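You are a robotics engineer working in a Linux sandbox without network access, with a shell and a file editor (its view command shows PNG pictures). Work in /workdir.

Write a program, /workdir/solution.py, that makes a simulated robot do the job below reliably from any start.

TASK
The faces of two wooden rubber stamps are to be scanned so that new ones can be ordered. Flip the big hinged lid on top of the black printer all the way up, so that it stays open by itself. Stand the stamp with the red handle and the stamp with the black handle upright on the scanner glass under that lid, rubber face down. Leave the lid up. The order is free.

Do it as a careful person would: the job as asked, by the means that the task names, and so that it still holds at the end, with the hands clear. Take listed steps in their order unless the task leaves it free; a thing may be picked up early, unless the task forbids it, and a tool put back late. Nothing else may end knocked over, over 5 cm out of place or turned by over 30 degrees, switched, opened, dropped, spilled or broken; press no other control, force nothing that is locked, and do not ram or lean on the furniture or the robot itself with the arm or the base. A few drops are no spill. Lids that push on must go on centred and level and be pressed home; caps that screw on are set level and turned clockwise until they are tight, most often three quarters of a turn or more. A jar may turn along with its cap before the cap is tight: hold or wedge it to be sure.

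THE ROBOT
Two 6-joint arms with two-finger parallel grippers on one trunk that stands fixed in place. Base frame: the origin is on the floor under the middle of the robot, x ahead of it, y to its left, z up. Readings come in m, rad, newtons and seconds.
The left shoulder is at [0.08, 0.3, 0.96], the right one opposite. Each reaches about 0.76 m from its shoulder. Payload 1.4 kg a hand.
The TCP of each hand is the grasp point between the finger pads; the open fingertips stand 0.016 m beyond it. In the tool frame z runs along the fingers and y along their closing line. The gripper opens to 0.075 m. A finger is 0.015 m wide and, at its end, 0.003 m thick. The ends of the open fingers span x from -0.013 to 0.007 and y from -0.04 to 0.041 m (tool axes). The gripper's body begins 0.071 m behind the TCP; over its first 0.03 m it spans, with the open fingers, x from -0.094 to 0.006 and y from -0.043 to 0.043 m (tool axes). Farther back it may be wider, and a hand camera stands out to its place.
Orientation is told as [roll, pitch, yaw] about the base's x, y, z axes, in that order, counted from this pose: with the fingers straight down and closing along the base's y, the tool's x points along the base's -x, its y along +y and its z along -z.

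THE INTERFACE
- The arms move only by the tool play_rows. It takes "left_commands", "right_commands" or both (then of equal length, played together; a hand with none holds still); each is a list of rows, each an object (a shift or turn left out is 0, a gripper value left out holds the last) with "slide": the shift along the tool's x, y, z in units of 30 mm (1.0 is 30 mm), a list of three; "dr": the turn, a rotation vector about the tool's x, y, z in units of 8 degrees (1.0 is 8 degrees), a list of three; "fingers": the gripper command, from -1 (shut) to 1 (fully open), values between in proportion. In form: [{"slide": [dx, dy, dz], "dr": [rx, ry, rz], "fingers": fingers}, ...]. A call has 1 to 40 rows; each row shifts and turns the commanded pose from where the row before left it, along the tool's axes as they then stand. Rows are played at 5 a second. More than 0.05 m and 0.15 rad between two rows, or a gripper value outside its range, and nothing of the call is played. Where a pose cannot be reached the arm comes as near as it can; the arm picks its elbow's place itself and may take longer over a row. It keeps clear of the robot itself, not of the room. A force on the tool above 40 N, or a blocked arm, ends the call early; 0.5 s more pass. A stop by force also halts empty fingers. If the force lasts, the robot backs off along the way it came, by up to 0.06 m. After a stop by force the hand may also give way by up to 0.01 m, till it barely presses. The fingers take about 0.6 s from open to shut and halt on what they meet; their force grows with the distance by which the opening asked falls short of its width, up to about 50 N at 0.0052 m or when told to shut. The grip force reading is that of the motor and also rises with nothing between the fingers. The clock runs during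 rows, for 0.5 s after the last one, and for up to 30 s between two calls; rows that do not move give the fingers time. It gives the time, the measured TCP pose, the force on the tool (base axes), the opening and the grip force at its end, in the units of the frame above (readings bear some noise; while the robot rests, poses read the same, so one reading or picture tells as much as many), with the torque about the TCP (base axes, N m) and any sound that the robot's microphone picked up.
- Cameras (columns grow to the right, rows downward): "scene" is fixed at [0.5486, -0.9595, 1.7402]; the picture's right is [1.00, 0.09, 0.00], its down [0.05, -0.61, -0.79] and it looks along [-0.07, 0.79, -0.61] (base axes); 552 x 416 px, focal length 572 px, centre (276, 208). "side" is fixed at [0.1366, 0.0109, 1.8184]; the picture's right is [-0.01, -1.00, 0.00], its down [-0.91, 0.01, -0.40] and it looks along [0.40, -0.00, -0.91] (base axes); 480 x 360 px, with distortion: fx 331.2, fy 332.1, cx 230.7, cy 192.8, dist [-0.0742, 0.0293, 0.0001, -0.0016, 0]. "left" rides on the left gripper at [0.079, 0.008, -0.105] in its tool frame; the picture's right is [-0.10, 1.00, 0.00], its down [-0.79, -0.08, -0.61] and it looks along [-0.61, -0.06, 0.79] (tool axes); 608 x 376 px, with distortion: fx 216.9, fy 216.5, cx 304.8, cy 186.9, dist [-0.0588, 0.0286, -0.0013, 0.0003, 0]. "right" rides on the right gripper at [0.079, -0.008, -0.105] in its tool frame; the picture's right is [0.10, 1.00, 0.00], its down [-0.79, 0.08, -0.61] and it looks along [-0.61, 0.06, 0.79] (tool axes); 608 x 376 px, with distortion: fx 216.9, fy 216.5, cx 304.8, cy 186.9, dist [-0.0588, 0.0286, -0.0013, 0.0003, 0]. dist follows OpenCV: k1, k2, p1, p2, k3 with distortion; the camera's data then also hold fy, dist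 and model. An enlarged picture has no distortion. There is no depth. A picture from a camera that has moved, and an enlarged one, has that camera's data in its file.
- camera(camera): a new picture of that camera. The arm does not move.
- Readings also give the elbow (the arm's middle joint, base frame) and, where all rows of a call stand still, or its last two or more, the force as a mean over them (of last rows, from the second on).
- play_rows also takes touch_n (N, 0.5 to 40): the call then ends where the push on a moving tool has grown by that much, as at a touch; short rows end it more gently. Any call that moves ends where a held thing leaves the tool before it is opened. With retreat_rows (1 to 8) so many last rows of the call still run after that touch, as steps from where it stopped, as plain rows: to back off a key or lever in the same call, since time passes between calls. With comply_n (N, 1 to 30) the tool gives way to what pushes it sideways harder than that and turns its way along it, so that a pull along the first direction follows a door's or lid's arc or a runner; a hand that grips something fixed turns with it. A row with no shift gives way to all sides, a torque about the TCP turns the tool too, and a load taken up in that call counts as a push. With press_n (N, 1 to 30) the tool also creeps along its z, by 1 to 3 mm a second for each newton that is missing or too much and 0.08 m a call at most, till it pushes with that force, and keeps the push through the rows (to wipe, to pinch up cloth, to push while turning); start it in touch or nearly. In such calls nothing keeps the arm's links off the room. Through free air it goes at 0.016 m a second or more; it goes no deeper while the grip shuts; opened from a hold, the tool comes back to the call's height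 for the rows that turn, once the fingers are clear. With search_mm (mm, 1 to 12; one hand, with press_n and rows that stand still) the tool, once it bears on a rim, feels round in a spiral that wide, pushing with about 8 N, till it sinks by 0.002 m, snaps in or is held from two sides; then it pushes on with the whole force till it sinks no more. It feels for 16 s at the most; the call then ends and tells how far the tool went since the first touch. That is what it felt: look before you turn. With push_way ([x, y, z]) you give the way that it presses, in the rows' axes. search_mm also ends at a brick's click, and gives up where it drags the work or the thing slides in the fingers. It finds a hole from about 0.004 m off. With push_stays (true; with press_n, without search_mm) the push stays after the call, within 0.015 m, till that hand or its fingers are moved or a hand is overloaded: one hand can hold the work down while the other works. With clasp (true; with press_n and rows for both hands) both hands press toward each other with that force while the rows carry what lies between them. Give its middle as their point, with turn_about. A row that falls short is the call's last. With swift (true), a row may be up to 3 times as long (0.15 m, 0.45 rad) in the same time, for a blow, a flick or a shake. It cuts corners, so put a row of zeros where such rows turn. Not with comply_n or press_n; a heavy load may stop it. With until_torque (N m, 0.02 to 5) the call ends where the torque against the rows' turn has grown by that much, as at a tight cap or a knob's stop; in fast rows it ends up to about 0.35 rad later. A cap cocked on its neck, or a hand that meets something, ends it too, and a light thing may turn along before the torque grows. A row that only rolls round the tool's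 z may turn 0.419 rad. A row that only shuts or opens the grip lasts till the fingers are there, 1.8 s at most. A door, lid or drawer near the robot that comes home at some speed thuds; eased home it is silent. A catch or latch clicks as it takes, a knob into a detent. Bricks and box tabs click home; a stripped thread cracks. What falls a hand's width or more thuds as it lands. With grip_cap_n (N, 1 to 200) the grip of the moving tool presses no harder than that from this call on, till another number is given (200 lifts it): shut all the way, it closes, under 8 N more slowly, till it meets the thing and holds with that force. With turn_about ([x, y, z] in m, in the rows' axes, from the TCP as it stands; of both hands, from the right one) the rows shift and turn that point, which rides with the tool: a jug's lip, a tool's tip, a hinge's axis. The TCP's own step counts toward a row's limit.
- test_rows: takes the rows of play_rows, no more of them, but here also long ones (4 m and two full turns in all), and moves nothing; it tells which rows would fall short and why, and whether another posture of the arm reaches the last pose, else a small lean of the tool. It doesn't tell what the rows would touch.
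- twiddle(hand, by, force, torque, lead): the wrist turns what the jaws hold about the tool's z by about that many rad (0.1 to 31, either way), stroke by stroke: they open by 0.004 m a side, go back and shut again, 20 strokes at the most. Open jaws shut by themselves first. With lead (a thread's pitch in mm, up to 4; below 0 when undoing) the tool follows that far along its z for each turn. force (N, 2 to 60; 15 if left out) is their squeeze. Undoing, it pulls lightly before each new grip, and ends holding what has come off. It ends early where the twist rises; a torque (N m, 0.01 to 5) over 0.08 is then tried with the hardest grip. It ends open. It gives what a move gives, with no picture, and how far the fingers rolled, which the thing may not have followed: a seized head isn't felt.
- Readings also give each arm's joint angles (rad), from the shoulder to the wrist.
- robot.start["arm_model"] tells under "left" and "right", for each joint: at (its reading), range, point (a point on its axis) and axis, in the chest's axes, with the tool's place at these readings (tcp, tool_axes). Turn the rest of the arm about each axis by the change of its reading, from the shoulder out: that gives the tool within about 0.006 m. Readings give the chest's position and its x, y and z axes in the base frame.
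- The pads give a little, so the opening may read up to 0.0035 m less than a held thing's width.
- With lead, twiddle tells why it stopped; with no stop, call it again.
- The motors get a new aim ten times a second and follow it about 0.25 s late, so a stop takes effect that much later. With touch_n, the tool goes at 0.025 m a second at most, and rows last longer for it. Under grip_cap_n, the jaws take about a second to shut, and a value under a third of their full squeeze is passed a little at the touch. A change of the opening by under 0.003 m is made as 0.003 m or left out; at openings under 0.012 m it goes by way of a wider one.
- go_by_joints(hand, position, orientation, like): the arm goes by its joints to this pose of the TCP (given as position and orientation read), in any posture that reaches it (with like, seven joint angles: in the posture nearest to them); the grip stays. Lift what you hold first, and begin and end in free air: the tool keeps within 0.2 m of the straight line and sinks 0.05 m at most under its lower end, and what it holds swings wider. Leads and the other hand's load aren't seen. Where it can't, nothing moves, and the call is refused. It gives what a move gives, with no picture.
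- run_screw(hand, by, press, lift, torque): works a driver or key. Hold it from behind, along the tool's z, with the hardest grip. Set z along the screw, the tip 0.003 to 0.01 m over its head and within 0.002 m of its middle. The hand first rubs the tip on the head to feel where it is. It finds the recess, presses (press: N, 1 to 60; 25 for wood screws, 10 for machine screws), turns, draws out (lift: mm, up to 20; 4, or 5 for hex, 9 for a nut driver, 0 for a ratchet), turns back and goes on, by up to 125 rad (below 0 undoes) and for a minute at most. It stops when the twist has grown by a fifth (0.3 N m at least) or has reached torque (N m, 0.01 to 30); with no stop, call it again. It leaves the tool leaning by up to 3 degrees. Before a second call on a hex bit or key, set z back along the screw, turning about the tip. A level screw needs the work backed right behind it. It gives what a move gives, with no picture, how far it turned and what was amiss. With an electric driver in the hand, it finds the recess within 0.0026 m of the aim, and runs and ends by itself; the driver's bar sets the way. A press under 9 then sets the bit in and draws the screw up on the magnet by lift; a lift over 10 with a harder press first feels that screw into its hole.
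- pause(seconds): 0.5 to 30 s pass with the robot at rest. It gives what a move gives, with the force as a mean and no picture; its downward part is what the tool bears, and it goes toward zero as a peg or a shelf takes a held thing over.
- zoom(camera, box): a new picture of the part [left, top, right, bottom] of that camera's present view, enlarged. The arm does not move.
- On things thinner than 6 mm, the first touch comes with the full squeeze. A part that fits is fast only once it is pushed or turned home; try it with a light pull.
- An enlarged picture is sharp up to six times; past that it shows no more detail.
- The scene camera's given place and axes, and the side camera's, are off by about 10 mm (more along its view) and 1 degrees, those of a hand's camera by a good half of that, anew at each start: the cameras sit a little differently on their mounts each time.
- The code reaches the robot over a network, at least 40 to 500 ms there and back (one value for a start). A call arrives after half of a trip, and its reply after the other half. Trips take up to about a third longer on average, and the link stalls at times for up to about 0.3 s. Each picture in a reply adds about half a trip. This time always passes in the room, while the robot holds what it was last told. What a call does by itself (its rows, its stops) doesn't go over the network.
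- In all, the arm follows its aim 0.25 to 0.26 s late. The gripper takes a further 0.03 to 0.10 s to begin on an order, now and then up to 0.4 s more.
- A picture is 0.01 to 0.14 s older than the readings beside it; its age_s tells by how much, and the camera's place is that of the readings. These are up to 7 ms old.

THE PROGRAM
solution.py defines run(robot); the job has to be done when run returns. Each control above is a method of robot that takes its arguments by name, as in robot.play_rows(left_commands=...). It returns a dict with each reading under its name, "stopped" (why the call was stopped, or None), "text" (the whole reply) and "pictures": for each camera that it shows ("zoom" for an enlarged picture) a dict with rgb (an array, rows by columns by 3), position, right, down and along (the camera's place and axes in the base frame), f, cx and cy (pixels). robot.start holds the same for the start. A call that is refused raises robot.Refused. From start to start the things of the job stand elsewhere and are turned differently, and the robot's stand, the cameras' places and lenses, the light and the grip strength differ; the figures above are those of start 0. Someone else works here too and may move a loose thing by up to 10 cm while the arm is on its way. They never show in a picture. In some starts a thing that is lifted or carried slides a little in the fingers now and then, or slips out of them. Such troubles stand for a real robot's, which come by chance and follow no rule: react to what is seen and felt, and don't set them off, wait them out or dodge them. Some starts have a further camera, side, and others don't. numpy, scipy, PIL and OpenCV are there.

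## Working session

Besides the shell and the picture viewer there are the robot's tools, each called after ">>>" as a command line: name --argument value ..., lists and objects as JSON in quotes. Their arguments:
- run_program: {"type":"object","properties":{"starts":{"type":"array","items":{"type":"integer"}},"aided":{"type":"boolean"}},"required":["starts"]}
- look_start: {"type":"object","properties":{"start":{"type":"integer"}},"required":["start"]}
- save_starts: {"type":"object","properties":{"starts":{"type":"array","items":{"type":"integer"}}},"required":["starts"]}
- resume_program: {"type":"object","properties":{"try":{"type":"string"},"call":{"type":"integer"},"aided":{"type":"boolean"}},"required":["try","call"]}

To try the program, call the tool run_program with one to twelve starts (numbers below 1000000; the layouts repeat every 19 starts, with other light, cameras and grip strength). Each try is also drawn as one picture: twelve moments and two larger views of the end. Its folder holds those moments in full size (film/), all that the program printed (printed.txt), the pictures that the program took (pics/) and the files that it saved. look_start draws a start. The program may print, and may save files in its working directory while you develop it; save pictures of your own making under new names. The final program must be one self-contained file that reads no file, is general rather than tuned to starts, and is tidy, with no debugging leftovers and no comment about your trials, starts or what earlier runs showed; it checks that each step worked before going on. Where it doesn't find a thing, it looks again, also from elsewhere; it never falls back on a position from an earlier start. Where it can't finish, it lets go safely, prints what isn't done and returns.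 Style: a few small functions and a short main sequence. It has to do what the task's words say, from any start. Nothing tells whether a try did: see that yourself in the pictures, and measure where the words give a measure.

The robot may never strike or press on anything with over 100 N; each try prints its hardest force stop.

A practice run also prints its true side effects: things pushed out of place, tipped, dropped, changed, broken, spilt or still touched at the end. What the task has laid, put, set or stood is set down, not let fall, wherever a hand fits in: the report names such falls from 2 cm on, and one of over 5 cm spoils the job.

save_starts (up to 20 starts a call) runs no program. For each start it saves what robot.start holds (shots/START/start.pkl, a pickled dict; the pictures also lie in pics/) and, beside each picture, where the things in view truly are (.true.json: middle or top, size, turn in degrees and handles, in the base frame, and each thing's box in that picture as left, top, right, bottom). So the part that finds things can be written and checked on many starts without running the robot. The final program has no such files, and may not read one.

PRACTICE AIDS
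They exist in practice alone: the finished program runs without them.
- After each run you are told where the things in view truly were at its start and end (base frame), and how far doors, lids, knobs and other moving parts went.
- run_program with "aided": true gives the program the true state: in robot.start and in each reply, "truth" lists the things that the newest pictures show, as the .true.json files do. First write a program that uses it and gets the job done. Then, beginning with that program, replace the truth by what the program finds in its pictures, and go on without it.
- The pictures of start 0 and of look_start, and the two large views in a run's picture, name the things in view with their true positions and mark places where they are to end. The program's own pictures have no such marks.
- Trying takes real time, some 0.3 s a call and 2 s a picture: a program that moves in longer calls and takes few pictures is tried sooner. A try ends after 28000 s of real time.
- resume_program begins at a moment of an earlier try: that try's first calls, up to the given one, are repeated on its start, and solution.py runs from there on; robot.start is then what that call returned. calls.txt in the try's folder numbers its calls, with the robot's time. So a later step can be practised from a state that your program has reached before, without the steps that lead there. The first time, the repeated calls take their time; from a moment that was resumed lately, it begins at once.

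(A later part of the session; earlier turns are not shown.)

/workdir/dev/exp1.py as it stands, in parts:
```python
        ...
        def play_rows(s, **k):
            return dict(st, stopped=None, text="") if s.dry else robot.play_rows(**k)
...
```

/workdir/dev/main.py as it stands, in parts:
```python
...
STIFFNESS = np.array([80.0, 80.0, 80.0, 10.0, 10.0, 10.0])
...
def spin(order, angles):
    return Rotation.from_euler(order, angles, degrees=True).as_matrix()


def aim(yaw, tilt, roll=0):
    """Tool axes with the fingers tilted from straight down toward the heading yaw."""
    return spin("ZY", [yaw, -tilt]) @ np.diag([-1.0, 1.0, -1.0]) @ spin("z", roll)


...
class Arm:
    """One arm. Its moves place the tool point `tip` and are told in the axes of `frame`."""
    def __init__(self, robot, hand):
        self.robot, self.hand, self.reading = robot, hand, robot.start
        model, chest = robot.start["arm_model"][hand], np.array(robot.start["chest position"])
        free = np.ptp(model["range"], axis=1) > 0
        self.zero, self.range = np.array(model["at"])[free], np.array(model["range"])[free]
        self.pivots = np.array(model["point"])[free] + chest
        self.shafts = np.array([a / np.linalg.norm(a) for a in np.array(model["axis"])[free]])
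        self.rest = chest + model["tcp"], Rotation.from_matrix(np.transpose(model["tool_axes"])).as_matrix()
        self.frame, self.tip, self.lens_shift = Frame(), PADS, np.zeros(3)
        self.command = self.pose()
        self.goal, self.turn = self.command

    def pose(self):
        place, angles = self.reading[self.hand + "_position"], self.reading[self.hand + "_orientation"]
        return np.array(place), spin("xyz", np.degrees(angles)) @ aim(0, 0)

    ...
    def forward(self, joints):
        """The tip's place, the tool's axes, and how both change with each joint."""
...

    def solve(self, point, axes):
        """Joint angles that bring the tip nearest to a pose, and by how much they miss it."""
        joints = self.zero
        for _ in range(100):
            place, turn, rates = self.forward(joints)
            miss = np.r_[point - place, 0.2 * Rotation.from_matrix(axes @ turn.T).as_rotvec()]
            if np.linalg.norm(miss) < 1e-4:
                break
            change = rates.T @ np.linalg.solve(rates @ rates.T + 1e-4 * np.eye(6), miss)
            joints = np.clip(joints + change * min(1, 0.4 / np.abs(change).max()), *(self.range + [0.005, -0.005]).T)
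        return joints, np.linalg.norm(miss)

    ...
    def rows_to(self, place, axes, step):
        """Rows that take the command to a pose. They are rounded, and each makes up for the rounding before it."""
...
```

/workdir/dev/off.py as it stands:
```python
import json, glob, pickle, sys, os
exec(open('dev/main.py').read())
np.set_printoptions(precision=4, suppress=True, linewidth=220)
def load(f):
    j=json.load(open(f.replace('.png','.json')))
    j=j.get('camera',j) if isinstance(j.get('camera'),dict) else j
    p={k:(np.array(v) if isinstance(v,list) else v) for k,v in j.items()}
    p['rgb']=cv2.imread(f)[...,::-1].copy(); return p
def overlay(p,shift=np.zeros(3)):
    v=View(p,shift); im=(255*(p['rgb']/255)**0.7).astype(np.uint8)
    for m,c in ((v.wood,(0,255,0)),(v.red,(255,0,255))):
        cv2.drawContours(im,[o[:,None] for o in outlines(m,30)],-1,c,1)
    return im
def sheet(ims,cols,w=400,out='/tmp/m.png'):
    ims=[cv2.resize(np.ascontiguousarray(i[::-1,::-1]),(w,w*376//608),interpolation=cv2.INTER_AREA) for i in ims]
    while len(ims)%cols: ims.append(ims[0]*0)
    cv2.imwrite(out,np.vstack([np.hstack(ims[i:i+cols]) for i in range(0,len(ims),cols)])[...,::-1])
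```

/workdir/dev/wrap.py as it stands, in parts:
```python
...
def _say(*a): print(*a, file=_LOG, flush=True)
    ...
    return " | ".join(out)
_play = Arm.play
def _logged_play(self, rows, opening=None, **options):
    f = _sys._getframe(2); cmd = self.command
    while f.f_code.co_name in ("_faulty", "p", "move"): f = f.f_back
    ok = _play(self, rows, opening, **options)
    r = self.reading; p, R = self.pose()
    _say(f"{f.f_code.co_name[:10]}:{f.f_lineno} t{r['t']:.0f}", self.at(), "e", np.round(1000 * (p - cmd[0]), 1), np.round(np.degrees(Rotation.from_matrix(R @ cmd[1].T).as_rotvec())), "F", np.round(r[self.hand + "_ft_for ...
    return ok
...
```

>>> resume_program --try "056_start4017" --call 52 --aided true

```text
start 4017: the program ran to its end; ended at 95 s after 0 calls; force stops 0; side effects: printer lid was not taken as far as it goes; picture: runs/058_start4017/film.png
truly, at the start (base frame, m): scanner lid middle [0.714, -0.12, 0.855], turned to -0.0 degrees (shut 0.0, open 88.0); paid stamp middle [0.433, 0.215, 0.754], turned 44.0 degrees; scanner glass top [0.713, -0.12, 0.842], turned -90.0 degrees; true copy stamp middle [0.533, 0.302, 0.754], turned 100.0 degrees; printer power key middle [0.611, -0.304, 0.864], slid to -0.0 (shut 0.0, open 0.002); paper slip middle [0.474, -0.145, 0.72], its own corners [[0.465, -0.195, 0.72], [0.524, -0.13, 0.72], [0.484, -0.094, 0.72], [0.425, -0.159, 0.72]], 100% lying open; printer copy key middle [0.637, -0.304, 0.864], slid to -0.0 (shut 0.0, open 0.002); printer output flap middle [0.585, -0.152, 0.787], turned to 0.0 degrees (shut 0.0, open 88.0); printer test page key middle [0.663, -0.304, 0.864], slid to -0.0 (shut 0.0, open 0.002); handwritten note middle [0.595, -0.454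, 0.75], its own corners [[0.502, -0.502, 0.75], [0.676, -0.521, 0.75], [0.688, -0.406, 0.75], [0.514, -0.388, 0.75]], 100% lying open; printer head cleaning key middle [0.689, -0.304, 0.864], slid to -0.0 (shut 0.0, open 0.002); paper cassette middle [0.659, -0.152, 0.734], slid to 0.0 (shut 0.0, open 0.165); wad of copy paper middle [0.673, -0.152, 0.733], turned -90.0 degrees; usb lead middle [0.594, -0.593, 0.768]; power strip switch middle [0.717, -0.481, 0.783], turned to 12.0 degrees (shut -12.0, open 12.0); printer middle [0.731, -0.152, 0.794], turned -90.0 degrees
truly, at the end (base frame, m): scanner lid middle [0.743, -0.12, 0.937], turned to 40.0 degrees (shut 0.0, open 88.0); paid stamp middle [0.433, 0.215, 0.754], turned 44.0 degrees; scanner glass top [0.718, -0.12, 0.842], turned -90.0 degrees; true copy stamp middle [0.533, 0.302, 0.754], turned 100.0 degrees; printer power key middle [0.616, -0.305, 0.864], slid to -0.0 (shut 0.0, open 0.002); printer copy key middle [0.642, -0.305, 0.864], slid to -0.0 (shut 0.0, open 0.002); printer test page key middle [0.668, -0.304, 0.864], slid to -0.0 (shut 0.0, open 0.002); printer head cleaning key middle [0.694, -0.304, 0.864], slid to -0.0 (shut 0.0, open 0.002); printer output flap middle [0.59, -0.153, 0.787], turned to 0.0 degrees (shut 0.0, open 88.0); paper cassette middle [0.664, -0.152, 0.734], slid to 0.0 (shut 0.0, open 0.165); wad of copy paper middle [0.678, -0.152, 0.733], turned -90.0 degrees; paper slip middle [0.474, -0.145, 0.72], its own corners [[0.465, -0.195, 0.72], [0.524, -0.13, 0.72], [0.484, -0.094, 0.72], [0.425, -0.159, 0.72]], 100% lying open; printer middle [0.736, -0.152, 0.794], turned -90.0 degrees; ink port flap middle [0.846, -0.302, 0.871], turned to -0.0 degrees (shut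 0.0, open 100.0); handwritten note middle [0.595, -0.454, 0.75], its own corners [[0.502, -0.502, 0.75], [0.676, -0.521, 0.75], [0.688, -0.406, 0.75], [0.514, -0.388, 0.75]], 100% lying open; printer cord middle [0.785, -0.389, 0.763]
truly, parts that move: scanner lid turns from 0 (shut) to 88 (open) degrees: -0 at the start, -0 to 40 on the way, 40 at the end; printer power key slides from 0 (shut) to 2 (open) mm: -0 at the start, -0 to -0 on the way, -0 at the end; printer copy key slides from 0 (shut) to 2 (open) mm: -0 at the start, -0 to -0 on the way, -0 at the end; printer output flap turns from 0 (shut) to 88 (open) degrees: 0 at the start, 0 to 0 on the way, 0 at the end; printer test page key slides from 0 (shut) to 2 (open) mm: -0 at the start, -0 to -0 on the way, -0 at the end; printer head cleaning key slides from 0 (shut) to 2 (open) mm: -0 at the start, -0 to -0 on the way, -0 at the end; paper cassette slides from 0 (shut) to 165 (open) mm: 0 at the start, 0 to 0 on the way, 0 at the end; power strip switch turns from -12 (shut) to 12 (open) degrees: 12 at the start, 12 to 12 on the way, 12 at the end
t: 94.5
left_position: [0.3591, 0.2986, 0.9973]
left_orientation: [0.002, -0.347, -0.171]
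left_ft_force: [1.2, -0.1, 0.1]
left_ft_torque: [-0.04, 0.01, 0.03]
left_gripper_width: 0.075
left_gripper_force: 0.1
left_joint angles: [-0.003, -0.047, 0.0, 1.801, 1.045, 1.513, -0.164]
left_elbow: [0.068, 0.2999, 1.224]
right_position: [0.5705, -0.2243, 0.9597]
right_orientation: [-1.558, -0.377, 1.222]
right_ft_force: [-5.2, -3.0, 2.5]
right_ft_torque: [-0.08, 0.09, 0.05]
right_gripper_width: 0.0
right_gripper_force: 40.3
right_joint angles: [0.433, 0.618, 0.0, 2.084, -1.115, 2.349, -1.182]
right_elbow: [0.2169, -0.227, 1.175]
right joints allow a turn about the tool's z of: [3.142, -0.873]
chest position: [0.0, 0.0001, 0.96]
chest axes: [[1.0, 0.0, 0.0], [0.0, 1.0, 0.0], [0.0, 0.0, 1.0]]
None
[('scanner lid', 40.0)]
```

>>> resume_program --try "056_start4017" --call 48

```text
start 4017: the program ran to its end; ended at 85 s after 0 calls; force stops 0; side effects: printer lid is still touched; printer lid was not taken as far as it goes; picture: runs/059_start4017/film.png
truly, at the start (base frame, m): scanner lid middle [0.714, -0.12, 0.855], turned to -0.0 degrees (shut 0.0, open 88.0); paid stamp middle [0.433, 0.215, 0.754], turned 44.0 degrees; scanner glass top [0.713, -0.12, 0.842], turned -90.0 degrees; true copy stamp middle [0.533, 0.302, 0.754], turned 100.0 degrees; printer power key middle [0.611, -0.304, 0.864], slid to -0.0 (shut 0.0, open 0.002); paper slip middle [0.474, -0.145, 0.72], its own corners [[0.465, -0.195, 0.72], [0.524, -0.13, 0.72], [0.484, -0.094, 0.72], [0.425, -0.159, 0.72]], 100% lying open; printer copy key middle [0.637, -0.304, 0.864], slid to -0.0 (shut 0.0, open 0.002); printer output flap middle [0.585, -0.152, 0.787], turned to 0.0 degrees (shut 0.0, open 88.0); printer test page key middle [0.663, -0.304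, 0.864], slid to -0.0 (shut 0.0, open 0.002); handwritten note middle [0.595, -0.454, 0.75], its own corners [[0.502, -0.502, 0.75], [0.676, -0.521, 0.75], [0.688, -0.406, 0.75], [0.514, -0.388, 0.75]], 100% lying open; printer head cleaning key middle [0.689, -0.304, 0.864], slid to -0.0 (shut 0.0, open 0.002); paper cassette middle [0.659, -0.152, 0.734], slid to 0.0 (shut 0.0, open 0.165); wad of copy paper middle [0.673, -0.152, 0.733], turned -90.0 degrees; usb lead middle [0.594, -0.593, 0.768]; power strip switch middle [0.717, -0.481, 0.783], turned to 12.0 degrees (shut -12.0, open 12.0); printer middle [0.731, -0.152, 0.794], turned -90.0 degrees
truly, at the end (base frame, m): scanner lid middle [0.741, -0.12, 0.933], turned to 37.9 degrees (shut 0.0, open 88.0); paid stamp middle [0.433, 0.215, 0.754], turned 44.0 degrees; scanner glass top [0.718, -0.12, 0.842], turned -90.0 degrees; true copy stamp middle [0.533, 0.302, 0.754], turned 100.0 degrees; printer power key middle [0.616, -0.305, 0.864], slid to -0.0 (shut 0.0, open 0.002); printer copy key middle [0.642, -0.305, 0.864], slid to -0.0 (shut 0.0, open 0.002); printer test page key middle [0.668, -0.304, 0.864], slid to -0.0 (shut 0.0, open 0.002); printer head cleaning key middle [0.694, -0.304, 0.864], slid to -0.0 (shut 0.0, open 0.002); printer output flap middle [0.59, -0.153, 0.787], turned to 0.0 degrees (shut 0.0, open 88.0); printer middle [0.736, -0.152, 0.794], turned -90.0 degrees; ink port flap middle [0.846, -0.302, 0.871], turned to -0.0 degrees (shut 0.0, open 100.0); paper cassette middle [0.664, -0.152, 0.734], slid to 0.0 (shut 0.0, open 0.165); wad of copy paper middle [0.678, -0.152, 0.733], turned -90.0 degrees; printer cord middle [0.785, -0.389, 0.763]; paper slip middle [0.474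, -0.145, 0.72], its own corners [[0.465, -0.195, 0.72], [0.524, -0.13, 0.72], [0.484, -0.094, 0.72], [0.425, -0.159, 0.72]], 100% lying open; handwritten note middle [0.595, -0.454, 0.75], its own corners [[0.502, -0.502, 0.75], [0.676, -0.521, 0.75], [0.688, -0.406, 0.75], [0.514, -0.388, 0.75]], 100% lying open
truly, parts that move: scanner lid turns from 0 (shut) to 88 (open) degrees: -0 at the start, -0 to 37.9 on the way, 37.9 at the end; printer power key slides from 0 (shut) to 2 (open) mm: -0 at the start, -0 to -0 on the way, -0 at the end; printer copy key slides from 0 (shut) to 2 (open) mm: -0 at the start, -0 to -0 on the way, -0 at the end; printer output flap turns from 0 (shut) to 88 (open) degrees: 0 at the start, 0 to 0 on the way, 0 at the end; printer test page key slides from 0 (shut) to 2 (open) mm: -0 at the start, -0 to -0 on the way, -0 at the end; printer head cleaning key slides from 0 (shut) to 2 (open) mm: -0 at the start, -0 to -0 on the way, -0 at the end; paper cassette slides from 0 (shut) to 165 (open) mm: 0 at the start, 0 to 0 on the way, 0 at the end; power strip switch turns from -12 (shut) to 12 (open) degrees: 12 at the start, 12 to 12 on the way, 12 at the end
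t: 84.4
left_position: [0.3592, 0.2986, 0.9974]
left_orientation: [0.002, -0.347, -0.171]
left_ft_force: [1.2, -0.1, 0.2]
left_ft_torque: [-0.04, 0.01, 0.04]
left_gripper_width: 0.075
left_gripper_force: 0.1
left_joint angles: [-0.003, -0.047, 0.0, 1.801, 1.045, 1.513, -0.164]
left_elbow: [0.068, 0.2999, 1.224]
right_position: [0.6309, -0.2315, 1.0201]
right_orientation: [-1.56, -0.377, 1.211]
right_ft_force: [-4.9, -1.6, -8.5]
right_ft_torque: [0.07, -0.03, 0.1]
right_gripper_width: 0.0603
right_gripper_force: 1.9
right_joint angles: [0.367, 0.621, 0.0, 1.759, -0.798, 2.293, -1.185]
right_elbow: [0.2219, -0.238, 1.175]
right joints allow a turn about the tool's z of: [3.142, -0.873]
chest position: [0.0, 0.0001, 0.96]
chest axes: [[1.0, 0.0, 0.0], [0.0, 1.0, 0.0], [0.0, 0.0, 1.0]]
None
[]
```

>>> resume_program --try "056_start4017" --call 47

```text
start 4017: the program ran to its end; ended at 82 s after 0 calls; force stops 0; side effects: printer lid is still touched; printer lid was not taken as far as it goes; picture: runs/060_start4017/film.png
truly, at the start (base frame, m): scanner lid middle [0.714, -0.12, 0.855], turned to -0.0 degrees (shut 0.0, open 88.0); paid stamp middle [0.433, 0.215, 0.754], turned 44.0 degrees; scanner glass top [0.713, -0.12, 0.842], turned -90.0 degrees; true copy stamp middle [0.533, 0.302, 0.754], turned 100.0 degrees; printer power key middle [0.611, -0.304, 0.864], slid to -0.0 (shut 0.0, open 0.002); paper slip middle [0.474, -0.145, 0.72], its own corners [[0.465, -0.195, 0.72], [0.524, -0.13, 0.72], [0.484, -0.094, 0.72], [0.425, -0.159, 0.72]], 100% lying open; printer copy key middle [0.637, -0.304, 0.864], slid to -0.0 (shut 0.0, open 0.002); printer output flap middle [0.585, -0.152, 0.787], turned to 0.0 degrees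 (shut 0.0, open 88.0); printer test page key middle [0.663, -0.304, 0.864], slid to -0.0 (shut 0.0, open 0.002); handwritten note middle [0.595, -0.454, 0.75], its own corners [[0.502, -0.502, 0.75], [0.676, -0.521, 0.75], [0.688, -0.406, 0.75], [0.514, -0.388, 0.75]], 100% lying open; printer head cleaning key middle [0.689, -0.304, 0.864], slid to -0.0 (shut 0.0, open 0.002); paper cassette middle [0.659, -0.152, 0.734], slid to 0.0 (shut 0.0, open 0.165); wad of copy paper middle [0.673, -0.152, 0.733], turned -90.0 degrees; usb lead middle [0.594, -0.593, 0.768]; power strip switch middle [0.717, -0.481, 0.783], turned to 12.0 degrees (shut -12.0, open 12.0); printer middle [0.731, -0.152, 0.794], turned -90.0 degrees
truly, at the end (base frame, m): scanner lid middle [0.723, -0.12, 0.895], turned to 18.7 degrees (shut 0.0, open 88.0); paid stamp middle [0.433, 0.215, 0.754], turned 44.0 degrees; scanner glass top [0.718, -0.12, 0.842], turned -90.0 degrees; true copy stamp middle [0.533, 0.302, 0.754], turned 100.0 degrees; printer power key middle [0.616, -0.305, 0.864], slid to -0.0 (shut 0.0, open 0.002); printer copy key middle [0.642, -0.305, 0.864], slid to -0.0 (shut 0.0, open 0.002); printer test page key middle [0.668, -0.304, 0.864], slid to -0.0 (shut 0.0, open 0.002); printer head cleaning key middle [0.694, -0.304, 0.864], slid to -0.0 (shut 0.0, open 0.002); printer output flap middle [0.59, -0.153, 0.787], turned to 0.0 degrees (shut 0.0, open 88.0); printer middle [0.736, -0.152, 0.794], turned -90.0 degrees; paper cassette middle [0.664, -0.152, 0.734], slid to 0.0 (shut 0.0, open 0.165); wad of copy paper middle [0.678, -0.152, 0.733], turned -90.0 degrees; ink port flap middle [0.846, -0.302, 0.871], turned to -0.0 degrees (shut 0.0, open 100.0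); paper slip middle [0.474, -0.145, 0.72], its own corners [[0.465, -0.195, 0.72], [0.524, -0.13, 0.72], [0.484, -0.094, 0.72], [0.425, -0.159, 0.72]], 100% lying open; printer cord middle [0.785, -0.389, 0.763]; handwritten note middle [0.595, -0.454, 0.75], its own corners [[0.502, -0.502, 0.75], [0.676, -0.521, 0.75], [0.688, -0.406, 0.75], [0.514, -0.388, 0.75]], 100% lying open
truly, parts that move: scanner lid turns from 0 (shut) to 88 (open) degrees: -0 at the start, -0 to 18.7 on the way, 18.7 at the end; printer power key slides from 0 (shut) to 2 (open) mm: -0 at the start, -0 to -0 on the way, -0 at the end; printer copy key slides from 0 (shut) to 2 (open) mm: -0 at the start, -0 to -0 on the way, -0 at the end; printer output flap turns from 0 (shut) to 88 (open) degrees: 0 at the start, 0 to 0 on the way, 0 at the end; printer test page key slides from 0 (shut) to 2 (open) mm: -0 at the start, -0 to -0 on the way, -0 at the end; printer head cleaning key slides from 0 (shut) to 2 (open) mm: -0 at the start, -0 to -0 on the way, -0 at the end; paper cassette slides from 0 (shut) to 165 (open) mm: 0 at the start, 0 to 0 on the way, 0 at the end; power strip switch turns from -12 (shut) to 12 (open) degrees: 12 at the start, 12 to 12 on the way, 12 at the end
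t: 82.2
left_position: [0.3592, 0.2986, 0.9974]
left_orientation: [0.002, -0.347, -0.171]
left_ft_force: [1.2, -0.1, 0.2]
left_ft_torque: [-0.03, 0.01, 0.04]
left_gripper_width: 0.075
left_gripper_force: 0.1
left_joint angles: [-0.003, -0.047, 0.0, 1.799, 1.045, 1.513, -0.164]
left_elbow: [0.068, 0.2999, 1.224]
right_position: [0.6268, -0.2295, 0.9226]
right_orientation: [-1.703, -0.806, 1.714]
right_ft_force: [-4.4, -1.5, -8.6]
right_ft_torque: [-1.91, 0.02, 0.94]
right_gripper_width: 0.0626
right_gripper_force: 13.7
right_joint angles: [0.229, 0.773, 0.0, 2.07, -1.365, 1.752, -0.777]
right_elbow: [0.2589, -0.253, 1.149]
right hand out of reach, approached as far as the arm can: row 10 (row 10: joint 4 at its end (1 is at the shoulder); short by 0.007 m and 0.035 rad)
right joints allow a turn about the tool's z of: [0.873, -0.349]
chest position: [0.0001, 0.0001, 0.96]
chest axes: [[1.0, 0.0, -0.0001], [0.0, 1.0, 0.0], [0.0001, 0.0, 1.0]]
None
[]
```

```bash
cd /workdir && cat > solution.py <<'EOF'
import numpy as np
def run(robot):
    s = robot.start
    print("\n".join(l for l in s["text"].split("\n") if l.startswith("right")))
EOF
```

```text
(no output)
```

>>> resume_program --try "056_start4011" --call 43

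```text
start 4011: the program ran to its end; ended at 70 s after 0 calls; force stops 0; side effects: printer lid was not taken as far as it goes; picture: runs/061_start4011/film.png
truly, at the start (base frame, m): scanner lid middle [0.714, -0.12, 0.855], turned to -0.0 degrees (shut 0.0, open 88.0); paid stamp middle [0.41, 0.15, 0.754], turned 158.0 degrees; scanner glass top [0.713, -0.12, 0.842], turned -90.0 degrees; true copy stamp middle [0.592, 0.072, 0.754], turned -146.0 degrees; printer power key middle [0.611, -0.304, 0.864], slid to -0.0 (shut 0.0, open 0.002); paper slip middle [0.474, -0.145, 0.72], its own corners [[0.465, -0.195, 0.72], [0.524, -0.13, 0.72], [0.484, -0.094, 0.72], [0.425, -0.159, 0.72]], 100% lying open; printer copy key middle [0.637, -0.304, 0.864], slid to -0.0 (shut 0.0, open 0.002); printer output flap middle [0.585, -0.152, 0.787], turned to 0.0 degrees (shut 0.0, open 88.0); printer test page key middle [0.663, -0.304, 0.864], slid to -0.0 (shut 0.0, open 0.002); handwritten note middle [0.595, -0.454, 0.75], its own corners [[0.502, -0.502, 0.75], [0.676, -0.521, 0.75], [0.688, -0.406, 0.75], [0.514, -0.388, 0.75]], 100% lying open; printer head cleaning key middle [0.689, -0.304, 0.864], slid to -0.0 (shut 0.0, open 0.002); paper cassette middle [0.659, -0.152, 0.734], slid to 0.0 (shut 0.0, open 0.165); wad of copy paper middle [0.673, -0.152, 0.733], turned -90.0 degrees; usb lead middle [0.594, -0.593, 0.768]; printer middle [0.731, -0.152, 0.794], turned -90.0 degrees; printer cord middle [0.78, -0.388, 0.763]
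truly, at the end (base frame, m): scanner lid middle [0.721, -0.12, 0.904], turned to 22.6 degrees (shut 0.0, open 88.0); paid stamp middle [0.41, 0.15, 0.754], turned 158.0 degrees; scanner glass top [0.714, -0.12, 0.842], turned -90.0 degrees; true copy stamp middle [0.592, 0.072, 0.754], turned -146.0 degrees; printer power key middle [0.612, -0.304, 0.864], slid to -0.0 (shut 0.0, open 0.002); printer copy key middle [0.638, -0.304, 0.864], slid to -0.0 (shut 0.0, open 0.002); printer test page key middle [0.664, -0.304, 0.864], slid to -0.0 (shut 0.0, open 0.002); printer head cleaning key middle [0.69, -0.304, 0.864], slid to -0.0 (shut 0.0, open 0.002); printer output flap middle [0.586, -0.152, 0.787], turned to 0.0 degrees (shut 0.0, open 88.0); printer middle [0.732, -0.152, 0.794], turned -90.0 degrees; paper cassette middle [0.66, -0.152, 0.734], slid to 0.0 (shut 0.0, open 0.165); wad of copy paper middle [0.674, -0.152, 0.733], turned -90.0 degrees; ink port flap middle [0.842, -0.302, 0.871], turned to -0.0 degrees (shut 0.0, open 100.0); paper slip middle [0.474, -0.145, 0.72], its own corners [[0.465, -0.195, 0.72], [0.524, -0.13, 0.72], [0.484, -0.094, 0.72], [0.425, -0.159, 0.72]], 100% lying open; handwritten note middle [0.595, -0.454, 0.75], its own corners [[0.502, -0.502, 0.75], [0.676, -0.521, 0.75], [0.688, -0.406, 0.75], [0.514, -0.388, 0.75]], 100% lying open; printer cord middle [0.781, -0.388, 0.763]
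truly, parts that move: scanner lid turns from 0 (shut) to 88 (open) degrees: -0 at the start, -0 to 22.6 on the way, 22.6 at the end; printer power key slides from 0 (shut) to 2 (open) mm: -0 at the start, -0 to -0 on the way, -0 at the end; printer copy key slides from 0 (shut) to 2 (open) mm: -0 at the start, -0 to -0 on the way, -0 at the end; printer output flap turns from 0 (shut) to 88 (open) degrees: 0 at the start, 0 to 0 on the way, 0 at the end; printer test page key slides from 0 (shut) to 2 (open) mm: -0 at the start, -0 to -0 on the way, -0 at the end; printer head cleaning key slides from 0 (shut) to 2 (open) mm: -0 at the start, -0 to -0 on the way, -0 at the end; paper cassette slides from 0 (shut) to 165 (open) mm: 0 at the start, 0 to 0 on the way, 0 at the end; ink port flap turns from 0 (shut) to 100 (open) degrees: -0 at the start, -0 to -0 on the way, -0 at the end
right_position: [0.6069, -0.2319, 0.941]
right_orientation: [-1.632, -0.744, 1.541]
right_ft_force: [-0.7, -0.1, -0.4]
right_ft_torque: [-0.06, 0.12, 0.0]
right_gripper_width: 0.0593
right_gripper_force: 0.0
right_joint angles: [0.286, 0.661, 0.0, 2.122, -1.262, 1.927, -0.843]
right_elbow: [0.2349, -0.249, 1.1682]
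right joints allow a turn about the tool's z of: [2.793, -1.222]
```

```bash
cd /workdir && cp dev/main.py dev/main_v12_backup.py && python3 - <<'EOF'
s = open('dev/main.py').read()
s = s.replace('''        free = np.ptp(model["range"], axis=1) > 0
''', '''        self.free = free = np.ptp(model["range"], axis=1) > 0
''')
s = s.replace('''    def solve(self, point, axes):''', '''    def unloaded(self):
        """The pose that the arm is being told to hold: where it would be if its soft joints bore no force."""
        joints = np.array(self.reading[self.hand + "_joint angles"])[self.free]
        force, torque = (np.array(self.reading[self.hand + name]) for name in ("_ft_force", "_ft_torque"))
        _, axes, rates = self.forward(joints)
        load = np.r_[force, (torque - np.cross(axes @ self.tip, force)) / 0.2]
        place, axes, _ = self.forward(joints - load @ rates / STIFFNESS)
        return place - axes @ self.tip, axes

    def solve(self, point, axes):''')
open('dev/main.py', 'w').write(s)
w = open('dev/wrap.py').read()
w = w.replace('''    r = self.reading; p, R = self.pose()
''', '''    r = self.reading; p, R = self.pose(); up, uR = self.unloaded()
    _REC.append((self.hand, cmd, {k: v for k, v in r.items() if k not in ("pictures", "truth")})); _pickle.dump(_REC, open("rec.pkl", "wb"))
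''').replace('''"F", np.round(r[self.hand + "_ft_force"]),''', '''"F", np.round(r[self.hand + "_ft_force"]), "u%.0f/%.0f" % (1000 * np.linalg.norm(up - cmd[0]), np.degrees(Rotation.from_matrix(uR @ cmd[1].T).magnitude())),''').replace("_play = Arm.play", "_play = Arm.play; _REC = []")
open('dev/wrap.py', 'w').write(w)
EOF
cat dev/main.py dev/wrap.py > solution.py
cat >> solution.py <<'EOF'

_run = run
def run(robot):
    arm = Arm(robot, "right")
    for j, side in [(3, 0), (3, 1), (4, 0), (5, 0), (2, 1), (2, 0)]:
        for m in (0.0, 0.02, 0.04, 0.06, 0.1):
            q = np.array([0.229, 0.773, 2.07, -1.365, 1.752, -0.777]); q[j] = arm.range[j, side] + (m if side == 0 else -m)
            if (j, side) == (3, 1): q[1] = 0.3
            keep = arm.command
            place, axes, _ = arm.forward(q)
            rows = arm.rows_to(place - axes @ arm.tip, axes, 0.03); arm.command = keep
            try: t = robot.test_rows(right_commands=rows)["text"]
            except Exception as e: t = "refused " + str(e)
            _say("LIM", j, side, m, len(rows), t[-330:].replace("\n", " "))
    _run(robot)
EOF
```

```text
(no output)
```

>>> run_program --starts '[4017]' --aided true

```text
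start 4017: the program ran to its end; ended at 257 s after 186 calls; force stops 0; side effects: none; picture: runs/062_start4017/film.png
truly, at the start (base frame, m): scanner lid middle [0.714, -0.12, 0.855], turned to -0.0 degrees (shut 0.0, open 88.0); paid stamp middle [0.433, 0.215, 0.754], turned 44.0 degrees; scanner glass top [0.713, -0.12, 0.842], turned -90.0 degrees; true copy stamp middle [0.533, 0.302, 0.754], turned 100.0 degrees; printer power key middle [0.611, -0.304, 0.864], slid to -0.0 (shut 0.0, open 0.002); paper slip middle [0.474, -0.145, 0.72], its own corners [[0.465, -0.195, 0.72], [0.524, -0.13, 0.72], [0.484, -0.094, 0.72], [0.425, -0.159, 0.72]], 100% lying open; printer copy key middle [0.637, -0.304, 0.864], slid to -0.0 (shut 0.0, open 0.002); printer output flap middle [0.585, -0.152, 0.787], turned to 0.0 degrees (shut 0.0, open 88.0); printer test page key middle [0.663, -0.304, 0.864], slid to -0.0 (shut 0.0, open 0.002); handwritten note middle [0.595, -0.454, 0.75], its own corners [[0.502, -0.502, 0.75], [0.676, -0.521, 0.75], [0.688, -0.406, 0.75], [0.514, -0.388, 0.75]], 100% lying open; printer head cleaning key middle [0.689, -0.304, 0.864], slid to -0.0 (shut 0.0, open 0.002); paper cassette middle [0.659, -0.152, 0.734], slid to 0.0 (shut 0.0, open 0.165); wad of copy paper middle [0.673, -0.152, 0.733], turned -90.0 degrees; usb lead middle [0.594, -0.593, 0.768]; power strip switch middle [0.717, -0.481, 0.783], turned to 12.0 degrees (shut -12.0, open 12.0); printer middle [0.731, -0.152, 0.794], turned -90.0 degrees
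truly, at the end (base frame, m): scanner lid middle [0.834, -0.119, 0.987], turned to 88.0 degrees (shut 0.0, open 88.0); paid stamp middle [0.708, -0.04, 0.876], turned 17.0 degrees; scanner glass top [0.72, -0.122, 0.842], turned -89.0 degrees; true copy stamp middle [0.671, -0.099, 0.876], turned 66.0 degrees; printer power key middle [0.621, -0.307, 0.864], slid to -0.0 (shut 0.0, open 0.002); printer copy key middle [0.647, -0.307, 0.864], slid to -0.0 (shut 0.0, open 0.002); printer test page key middle [0.673, -0.306, 0.864], slid to -0.0 (shut 0.0, open 0.002); paper slip middle [0.474, -0.145, 0.72], its own corners [[0.465, -0.195, 0.72], [0.524, -0.13, 0.72], [0.484, -0.094, 0.72], [0.425, -0.159, 0.72]], 100% lying open; printer output flap middle [0.593, -0.156, 0.787], turned to 0.0 degrees (shut 0.0, open 88.0); printer head cleaning key middle [0.699, -0.306, 0.864], slid to -0.0 (shut 0.0, open 0.002); handwritten note middle [0.595, -0.454, 0.75], its own corners [[0.502, -0.502, 0.75], [0.676, -0.52, 0.75], [0.688, -0.406, 0.75], [0.514, -0.388, 0.75]], 100% lying open; usb lead middle [0.594, -0.593, 0.768]; paper cassette middle [0.666, -0.154, 0.734], slid to 0.0 (shut 0.0, open 0.165); power strip switch middle [0.717, -0.476, 0.783], turned to 12.0 degrees (shut -12.0, open 12.0); wad of copy paper middle [0.68, -0.154, 0.733], turned -89.0 degrees; calculator zero key middle [0.511, -0.687, 0.781], slid to -0.0 (shut 0.0, open 0.002)
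truly, parts that move: scanner lid turns from 0 (shut) to 88 (open) degrees: -0 at the start, -0 to 88 on the way, 88 at the end; printer power key slides from 0 (shut) to 2 (open) mm: -0 at the start, -0 to -0 on the way, -0 at the end; printer copy key slides from 0 (shut) to 2 (open) mm: -0 at the start, -0 to -0 on the way, -0 at the end; printer output flap turns from 0 (shut) to 88 (open) degrees: 0 at the start, 0 to 0 on the way, 0 at the end; printer test page key slides from 0 (shut) to 2 (open) mm: -0 at the start, -0 to -0 on the way, -0 at the end; printer head cleaning key slides from 0 (shut) to 2 (open) mm: -0 at the start, -0 to -0 on the way, -0 at the end; paper cassette slides from 0 (shut) to 165 (open) mm: 0 at the start, 0 to 0 on the way, 0 at the end; power strip switch turns from -12 (shut) to 12 (open) degrees: 12 at the start, 12 to 12 on the way, 12 at the end
```

```bash
cd /workdir && grep "^LIM" runs/062_start4017/log.txt | cut -c1-260; grep -v "^LIM\|^==" runs/062_start4017/log.txt | sed -E 's/^([a-z_]+):([0-9]+) t([0-9]+).* e (\[[^]]*\]).* (u[0-9]+\/[0-9]+).*/\1 \5/' | awk '{if($1!=p){printf "\n%s:", $1; p=$1}; printf " %s", $2}'
```

```text
LIM 3 0 0.0 17 every row is in reach
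LIM 3 0 0.02 17 every row is in reach
LIM 3 0 0.04 16 every row is in reach
LIM 3 0 0.06 16 every row is in reach
LIM 3 0 0.1 16 every row is in reach
LIM 3 1 0.0 11 every row is in reach
LIM 3 1 0.02 11 every row is in reach
LIM 3 1 0.04 11 every row is in reach
LIM 3 1 0.06 11 every row is in reach
LIM 3 1 0.1 11 every row is in reach
LIM 4 0 0.0 24 every row is in reach
LIM 4 0 0.02 24 every row is in reach
LIM 4 0 0.04 24 every row is in reach
LIM 4 0 0.06 23 every row is in reach
LIM 4 0 0.1 23 every row is in reach
LIM 5 0 0.0 21 every row is in reach
LIM 5 0 0.02 21 every row is in reach
LIM 5 0 0.04 21 every row is in reach
LIM 5 0 0.06 21 every row is in reach
LIM 5 0 0.1 20 every row is in reach
LIM 2 1 0.0 10 right hand would fall short: row 10 (row 10: the arm would meet the robot's body; short by 0.014 m and 0.087 rad; no clear posture reaches the last pose from here; it does with the tool turned by [-0.035, 0.262, -0.035] rad about the base axes)
LIM 2 1 0.02 10 every row is in reach
LIM 2 1 0.04 10 every row is in reach
LIM 2 1 0.06 10 every row is in reach
LIM 2 1 0.1 11 every row is in reach
LIM 2 0 0.0 24 right hand would fall short: row 3, 4, 5, 6, 7, 8, 9, 10, 11, 12, 13, 14, 15, 16, 17, 18, 19, 20, 21 (row 3: joint 4 at its end (1 is at the shoulder); short by 0.026 m and 0.105 rad; another posture of the arm reaches the last pose)
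LIM 2 0 0.02 24 right hand would fall short: row 3, 4, 5, 6, 7, 8, 9, 10, 11, 12, 13, 14, 15, 16, 17, 18, 19, 20, 21 (row 3: joint 4 at its end (1 is at the shoulder); short by 0.027 m and 0.105 rad; another posture of the arm reaches the last pose)
LIM 2 0 0.04 24 right hand would fall short: row 3, 4, 5, 6, 7, 8, 9, 10, 11, 12, 13, 14, 15, 16, 17, 18, 19, 20, 21 (row 3: joint 4 at its end (1 is at the shoulder); short by 0.027 m and 0.122 rad; another posture of the arm reaches the last pose)
LIM 2 0 0.06 24 right hand would fall short: row 3, 4, 5, 6, 7, 8, 9, 10, 11, 12, 13, 14, 15, 16, 17, 18, 19, 20, 21 (row 3: joint 4 at its end (1 is at the shoulder); short by 0.028 m and 0.122 rad; another posture of the arm reaches the last pose)
LIM 2 0 0.1 24 right hand would fall short: row 3, 4, 5, 6, 7, 8, 9, 10, 11, 12, 13, 14, 15, 16, 17, 18, 19, 20, 21 (row 3: joint 4 at its end (1 is at the shoulder); short by 0.028 m and 0.122 rad; another posture of the arm reaches the last pose)

calibrate_: u28/6
stand_by: u55/13 u89/19
run: u30/7
open_lid: u32/7
touch_top: u35/8 u20/5 u15/4
touch_edge: u25/7 u19/4 u12/3 u10/3 u18/4 u17/4 u28/6 u21/5 u19/5 u19/4 u28/7 u20/4 u15/4 u22/5 u15/4 u22/5
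prise_lid: u13/2 u12/3 u19/4 u24/6 u25/6 u24/6 u28/6 u12/2 u21/5 u38/7 u34/7 u12/2 u34/7 u31/5 u28/6 u32/38 u32/6
raise_lid: u6/3 u26/5
swing_lid: u17/5 u16/3
raise_lid: u21/6 u7/1 u17/5
swing_lid: u19/4 u45/10 u27/5 u11/2 u19/4 u17/4 u20/2
ease_home: u14/3 u20/4 u46/9 u24/5 u25/5 u13/3 u19/4 u36/7 u22/4 u36/6 u58/10 u32/6 u29/5 u41/8 u2/1 u22/4 u36/5 u70/12
open_lid: u55/10 u24/7
lid_stands: u8/2
open_lid: u34/6
lid_stands: u11/3
stand_by: u49/12 u41/9
approach: u17/3 u25/5
close_in: u13/3 u3/1
carry: u7/1 u14/3 u12/2 u11/2 u49/9 u63/12
set_down: u60/12 u17/4 u10/1
withdraw: u18/2 u38/8 u33/7
stand_by: u74/17 u35/9 u9/1
approach: u17/4 u8/2
close_in: u12/3 u10/3 u13/3 u21/4
carry: u12/3 u11/2 u26/6 u10/3 u16/3 u57/10
set_down: u84/16 u20/4 u32/7
withdraw: u19/2 u30/6 u11/2
stand_by: u61/14
run: u41/10
```

```bash
cd /workdir && cp dev/main_v12_backup.py dev/main.py && python3 - <<'EOF'
w = open('dev/wrap.py').read()
w = w.replace("; up, uR = self.unloaded()", "").replace(''' "u%.0f/%.0f" % (1000 * np.linalg.norm(up - cmd[0]), np.degrees(Rotation.from_matrix(uR @ cmd[1].T).magnitude())),''', ''' "j4 %.2f" % r[self.hand + "_joint angles"][4],''')
w = "\n".join(l for l in w.split("\n") if "_REC.append" not in l).replace("; _REC = []", "")
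open('dev/wrap.py', 'w').write(w)
EOF
cat dev/main.py > solution.py; cat >> solution.py <<'EOF'

np.set_printoptions(precision=4, suppress=True, linewidth=220)
def run(robot):
    arm = Arm(robot, "right")
    def go(q, tag):
        place, axes, _ = arm.forward(q)
        rows = arm.rows_to(place - axes @ arm.tip, axes, 0.02)
        arm.reading = r = robot.play_rows(right_commands=rows + [{}, {}])
        p, R = arm.pose()
        print(tag, "dq", (np.delete(r["right_joint angles"], 2) - q).round(3), "e", (1000 * (p - arm.command[0])).round(1), [l[-90:] for l in r["text"].split("\n") if "reach" in l])
    q0 = np.array([0.1, 0.1, 2.0, -1.3, 1.752, -0.777])
    go(q0 + [0, 0, 0, 0.3, 0, 0], "pre"); go(q0, "base")
    for m in (0.08, 0.04, 0.02, 0.0, -0.02, -0.04, -0.1):
        q = q0.copy(); q[3] = -1.54 + m
        go(q, "m %.2f" % m)
        go(q0 + [0, 0, 0, 0.1, 0, 0], "   back")
    place, axes, _ = arm.forward(q0); place = place - axes @ arm.tip
    ang = Rotation.from_matrix(axes @ aim(0, 0).T).as_euler("xyz")
    arm.reading = r = robot.go_by_joints(hand="right", position=place.tolist(), orientation=ang.tolist(), like=list(arm.reading["right_joint angles"]))
    arm.command = place, axes
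    print("gbj", r["t"], (np.delete(r["right_joint angles"], 2) - q0).round(3))
    go(q0 + [0, 0, 0, -0.1, 0, 0], "fwd"); go(q0 + [0, 0, 0, 0.1, 0, 0], "   back"); print(arm.reading["t"], arm.range[3])
EOF
```

```text
(no output)
```

>>> run_program --starts '[4017]' --aided true

```text
start 4017: the program ran to its end; ended at 40 s after 19 calls; force stops 0; side effects: printer lid was not taken as far as it goes; picture: runs/063_start4017/film.png
truly, at the start (base frame, m): scanner lid middle [0.714, -0.12, 0.855], turned to -0.0 degrees (shut 0.0, open 88.0); paid stamp middle [0.433, 0.215, 0.754], turned 44.0 degrees; scanner glass top [0.713, -0.12, 0.842], turned -90.0 degrees; true copy stamp middle [0.533, 0.302, 0.754], turned 100.0 degrees; printer power key middle [0.611, -0.304, 0.864], slid to -0.0 (shut 0.0, open 0.002); paper slip middle [0.474, -0.145, 0.72], its own corners [[0.465, -0.195, 0.72], [0.524, -0.13, 0.72], [0.484, -0.094, 0.72], [0.425, -0.159, 0.72]], 100% lying open; printer copy key middle [0.637, -0.304, 0.864], slid to -0.0 (shut 0.0, open 0.002); printer output flap middle [0.585, -0.152, 0.787], turned to 0.0 degrees (shut 0.0, open 88.0); printer test page key middle [0.663, -0.304, 0.864], slid to -0.0 (shut 0.0, open 0.002); handwritten note middle [0.595, -0.454, 0.75], its own corners [[0.502, -0.502, 0.75], [0.676, -0.521, 0.75], [0.688, -0.406, 0.75], [0.514, -0.388, 0.75]], 100% lying open; printer head cleaning key middle [0.689, -0.304, 0.864], slid to -0.0 (shut 0.0, open 0.002); paper cassette middle [0.659, -0.152, 0.734], slid to 0.0 (shut 0.0, open 0.165); wad of copy paper middle [0.673, -0.152, 0.733], turned -90.0 degrees; usb lead middle [0.594, -0.593, 0.768]; power strip switch middle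 [0.717, -0.481, 0.783], turned to 12.0 degrees (shut -12.0, open 12.0); printer middle [0.731, -0.152, 0.794], turned -90.0 degrees
truly, at the end (base frame, m): scanner lid middle [0.714, -0.12, 0.855], turned to -0.0 degrees (shut 0.0, open 88.0); paid stamp middle [0.433, 0.215, 0.754], turned 44.0 degrees; scanner glass top [0.713, -0.12, 0.842], turned -90.0 degrees; true copy stamp middle [0.533, 0.302, 0.754], turned 100.0 degrees; printer power key middle [0.611, -0.304, 0.864], slid to -0.0 (shut 0.0, open 0.002); document folder middle [0.77, 0.19, 0.726], turned 3.0 degrees; printer copy key middle [0.637, -0.304, 0.864], slid to -0.0 (shut 0.0, open 0.002); printer test page key middle [0.663, -0.304, 0.864], slid to -0.0 (shut 0.0, open 0.002); printer head cleaning key middle [0.689, -0.304, 0.864], slid to -0.0 (shut 0.0, open 0.002)
truly, parts that move: scanner lid turns from 0 (shut) to 88 (open) degrees: -0 at the start, -0 to -0 on the way, -0 at the end; printer power key slides from 0 (shut) to 2 (open) mm: -0 at the start, -0 to -0 on the way, -0 at the end; printer copy key slides from 0 (shut) to 2 (open) mm: -0 at the start, -0 to -0 on the way, -0 at the end; printer output flap turns from 0 (shut) to 88 (open) degrees: 0 at the start, 0 to 0 on the way, 0 at the end; printer test page key slides from 0 (shut) to 2 (open) mm: -0 at the start, -0 to -0 on the way, -0 at the end; printer head cleaning key slides from 0 (shut) to 2 (open) mm: -0 at the start, -0 to -0 on the way, -0 at the end; paper cassette slides from 0 (shut) to 165 (open) mm: 0 at the start, 0 to 0 on the way, 0 at the end; power strip switch turns from -12 (shut) to 12 (open) degrees: 12 at the start, 12 to 12 on the way, 12 at the end
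pre dq [ 0.003 -0.009  0.011  0.01   0.002  0.006] e [-1.4  1.4 -3.2] []
base dq [ 0.005 -0.004  0.011 -0.004  0.004 -0.001] e [-1.2  2.  -1.8] []
m 0.08 dq [ 0.003 -0.004  0.009  0.003  0.006 -0.001] e [-0.1  0.7 -3. ] []
   back dq [ 0.001 -0.001  0.005 -0.013  0.002 -0.001] e [-1.6 -0.2 -0. ] []
m 0.04 dq [ 0.001 -0.001  0.005  0.016  0.002  0.   ] e [ 3.1  0.2 -4.5] []
   back dq [ 0.001 -0.001  0.004 -0.003  0.    -0.003] e [-0.6  0.3 -1.1] []
m 0.02 dq [ 0.001 -0.002  0.004  0.009  0.002 -0.001] e [ 1.3  0.4 -2.2] []
   back dq [ 0.003 -0.002  0.004 -0.004  0.    -0.001] e [-1.1  0.8 -0. ] []
m 0.00 dq [ 0.003 -0.001  0.002  0.016  0.002  0.   ] e [ 2.8  0.9 -2.5] []
   back dq [ 0.001 -0.001  0.004 -0.013  0.    -0.001] e [-1.9  0.2  0.7] []
m -0.02 dq [ 0.001 -0.001  0.014  0.035  0.     0.   ] e [  7.3   1.3 -10.5] [': row 5 (row 5: joint 4 at its end (1 is at the shoulder); short by 0.005 m and 0.035 rad)']
   back dq [ 0.003 -0.007  0.012  0.022  0.    -0.001] e [ 0.8  1.  -6.8] []
m -0.04 dq [ 0.001 -0.009  0.012  0.056  0.002  0.   ] e [ 7.8  0.5 -9.1] []
   back dq [ 0.001 -0.009  0.012  0.02   0.    -0.001] e [-0.   0.1 -4.8] []
m -0.10 dq [-0.001 -0.014  0.021  0.115  0.002  0.   ] e [ 17.9   1.3 -18.8] ['n: row 6 (row 6: joint 4 at its end (1 is at the shoulder); short by 0.015 m and 0.07 rad)']
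   back dq [-0.004 -0.027  0.026  0.1   -0.008  0.002] e [  4.2  -0.1 -19.5] []
gbj 36.6 [-0.001 -0.009  0.009  0.007 -0.001 -0.001]
fwd dq [-0.001 -0.006  0.009  0.002  0.    -0.001] e [-0.9 -0.  -1.8] []
   back dq [-0.002 -0.002  0.009 -0.006  0.    -0.001] e [-1.3 -1.2 -1.1] []
40.0 [-1.5359  1.5359]
```

```bash
cd /workdir && cat /tmp/t34.py | head -20; cat > /tmp/t40.py <<'EOF'
import sys, pickle, numpy as np
sys.path.insert(0, '/workdir/dev')
from main import *
np.set_printoptions(precision=4, suppress=True, linewidth=200)
class R: pass
r = R(); r.start = pickle.load(open('/workdir/shots/0/start.pkl', 'rb'))
a = Arm(r, "right"); a.tip = np.zeros(3)
for q, p, o in [([0.229, 0.773, 2.07, -1.365, 1.752, -0.777], [0.6268, -0.2295, 0.9226], [-1.703, -0.806, 1.714]),
                ([0.367, 0.621, 1.759, -0.798, 2.293, -1.185], [0.6309, -0.2315, 1.0201], [-1.56, -0.377, 1.211])]:
    pl, ax, _ = a.forward(np.array(q))
    print(1000 * (pl - p), Rotation.from_matrix(ax @ (spin("xyz", np.degrees(o)) @ aim(0, 0)).T).as_rotvec())
print(r.start["arm_model"]["right"])
for s in range(0, 19, 3):
    st = pickle.load(open(f'/workdir/shots/{s}/start.pkl', 'rb')); print(s, st["right_position"], st["right_orientation"], st["left_position"], st["left_orientation"])
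EOF
python3 /tmp/t40.py
```

```text
exec(open('dev/off.py').read())
class R: start=pickle.load(open('shots/0/start.pkl','rb'))
arm=Arm(R,'left')
for xy,t in [((0.61,0.41),60),((0.71,0.41),60),((0.66,0.5),60),((0.61,0.36),46),((0.66,0.38),52),((0.68,0.2),60),((0.3,0.2),46),((0.3,0.3),60)]:
    st=Stamp('red',np.array([*xy,DESK+TO_FACE]),np.eye(3)); sc,yaw=plan_grasp(arm,Frame([0.7,-0.2,LID]),st,t,[])
    j,m=arm.solve(st.middle+TO_KNOB*UP,aim(yaw,t)); print(xy,t,round(sc,4),round(yaw-arm.bearing(st.middle)),np.degrees(j).round(),round(m,4))
[-0.1374 -0.4692  0.2204] [ 0.0002 -0.0001 -0.0004]
[0.2274 0.369  0.3032] [ 0.0008 -0.0022  0.0007]
{'at': [-0.00524, 0.46705, 0.0, 1.62926, 1.04441, 1.56294, -0.00401], 'range': [[-2.58309, 3.01942], [-1.53589, 2.05949], [0.0, 0.0], [0.03491, 3.05433], [-1.53589, 1.53589], [0.03491, 3.10669], [-2.05949, 2.05949]], 'point': [[0.06, -0.3, -0.0409], [0.08, -0.3001, 0.0], [0.08, -0.3001, 0.0], [0.1988, -0.3007, 0.2357], [0.4409, -0.302, 0.1648], [0.4805, -0.3022, 0.0908], [0.441, -0.3017, 0.0555]], 'axis': [[0.0, 0.0, 1.0], [0.0052, 1.0, 0.0], [0.0, 0.0, 0.0], [0.0052, 1.0, 0.0], [0.0052, 1.0, 0.0], [-1.0, 0.0052, -0.0011], [0.0011, 0.0079, -1.0]], 'slides': [False, False, False, False, False, False, False], 'tcp': [0.3972, -0.3006, -0.0756], 'tool_axes': [[-1.0, 0.0012, -0.0011], [0.0012, 1.0, 0.0079], [0.0011, 0.0079, -1.0]]}
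0 [0.397, -0.3005, 0.8844] [0.009, -0.002, -0.002] [0.3978, 0.3002, 0.8852] [0.009, -0.001, -0.009]
3 [0.394, -0.2987, 0.8844] [0.009, 0.012, 0.005] [0.3983, 0.3027, 0.885] [0.005, -0.005, -0.002]
6 [0.3988, -0.3003, 0.8844] [0.009, -0.007, 0.0] [0.3971, 0.2976, 0.8856] [-0.005, 0.0, -0.009]
9 [0.397, -0.3028, 0.8842] [-0.007, 0.0, 0.0] [0.3988, 0.3009, 0.8847] [-0.007, -0.007, -0.002]
12 [0.3988, -0.301, 0.8847] [0.005, -0.009, 0.0] [0.3972, 0.3003, 0.8853] [0.007, 0.0, -0.009]
15 [0.3985, -0.3014, 0.8843] [0.005, -0.005, 0.0] [0.399, 0.2974, 0.8856] [-0.007, -0.008, -0.009]
18 [0.3963, -0.2988, 0.8842] [0.007, 0.004, 0.005] [0.3935, 0.2978, 0.8903] [-0.007, 0.018, -0.009]
```

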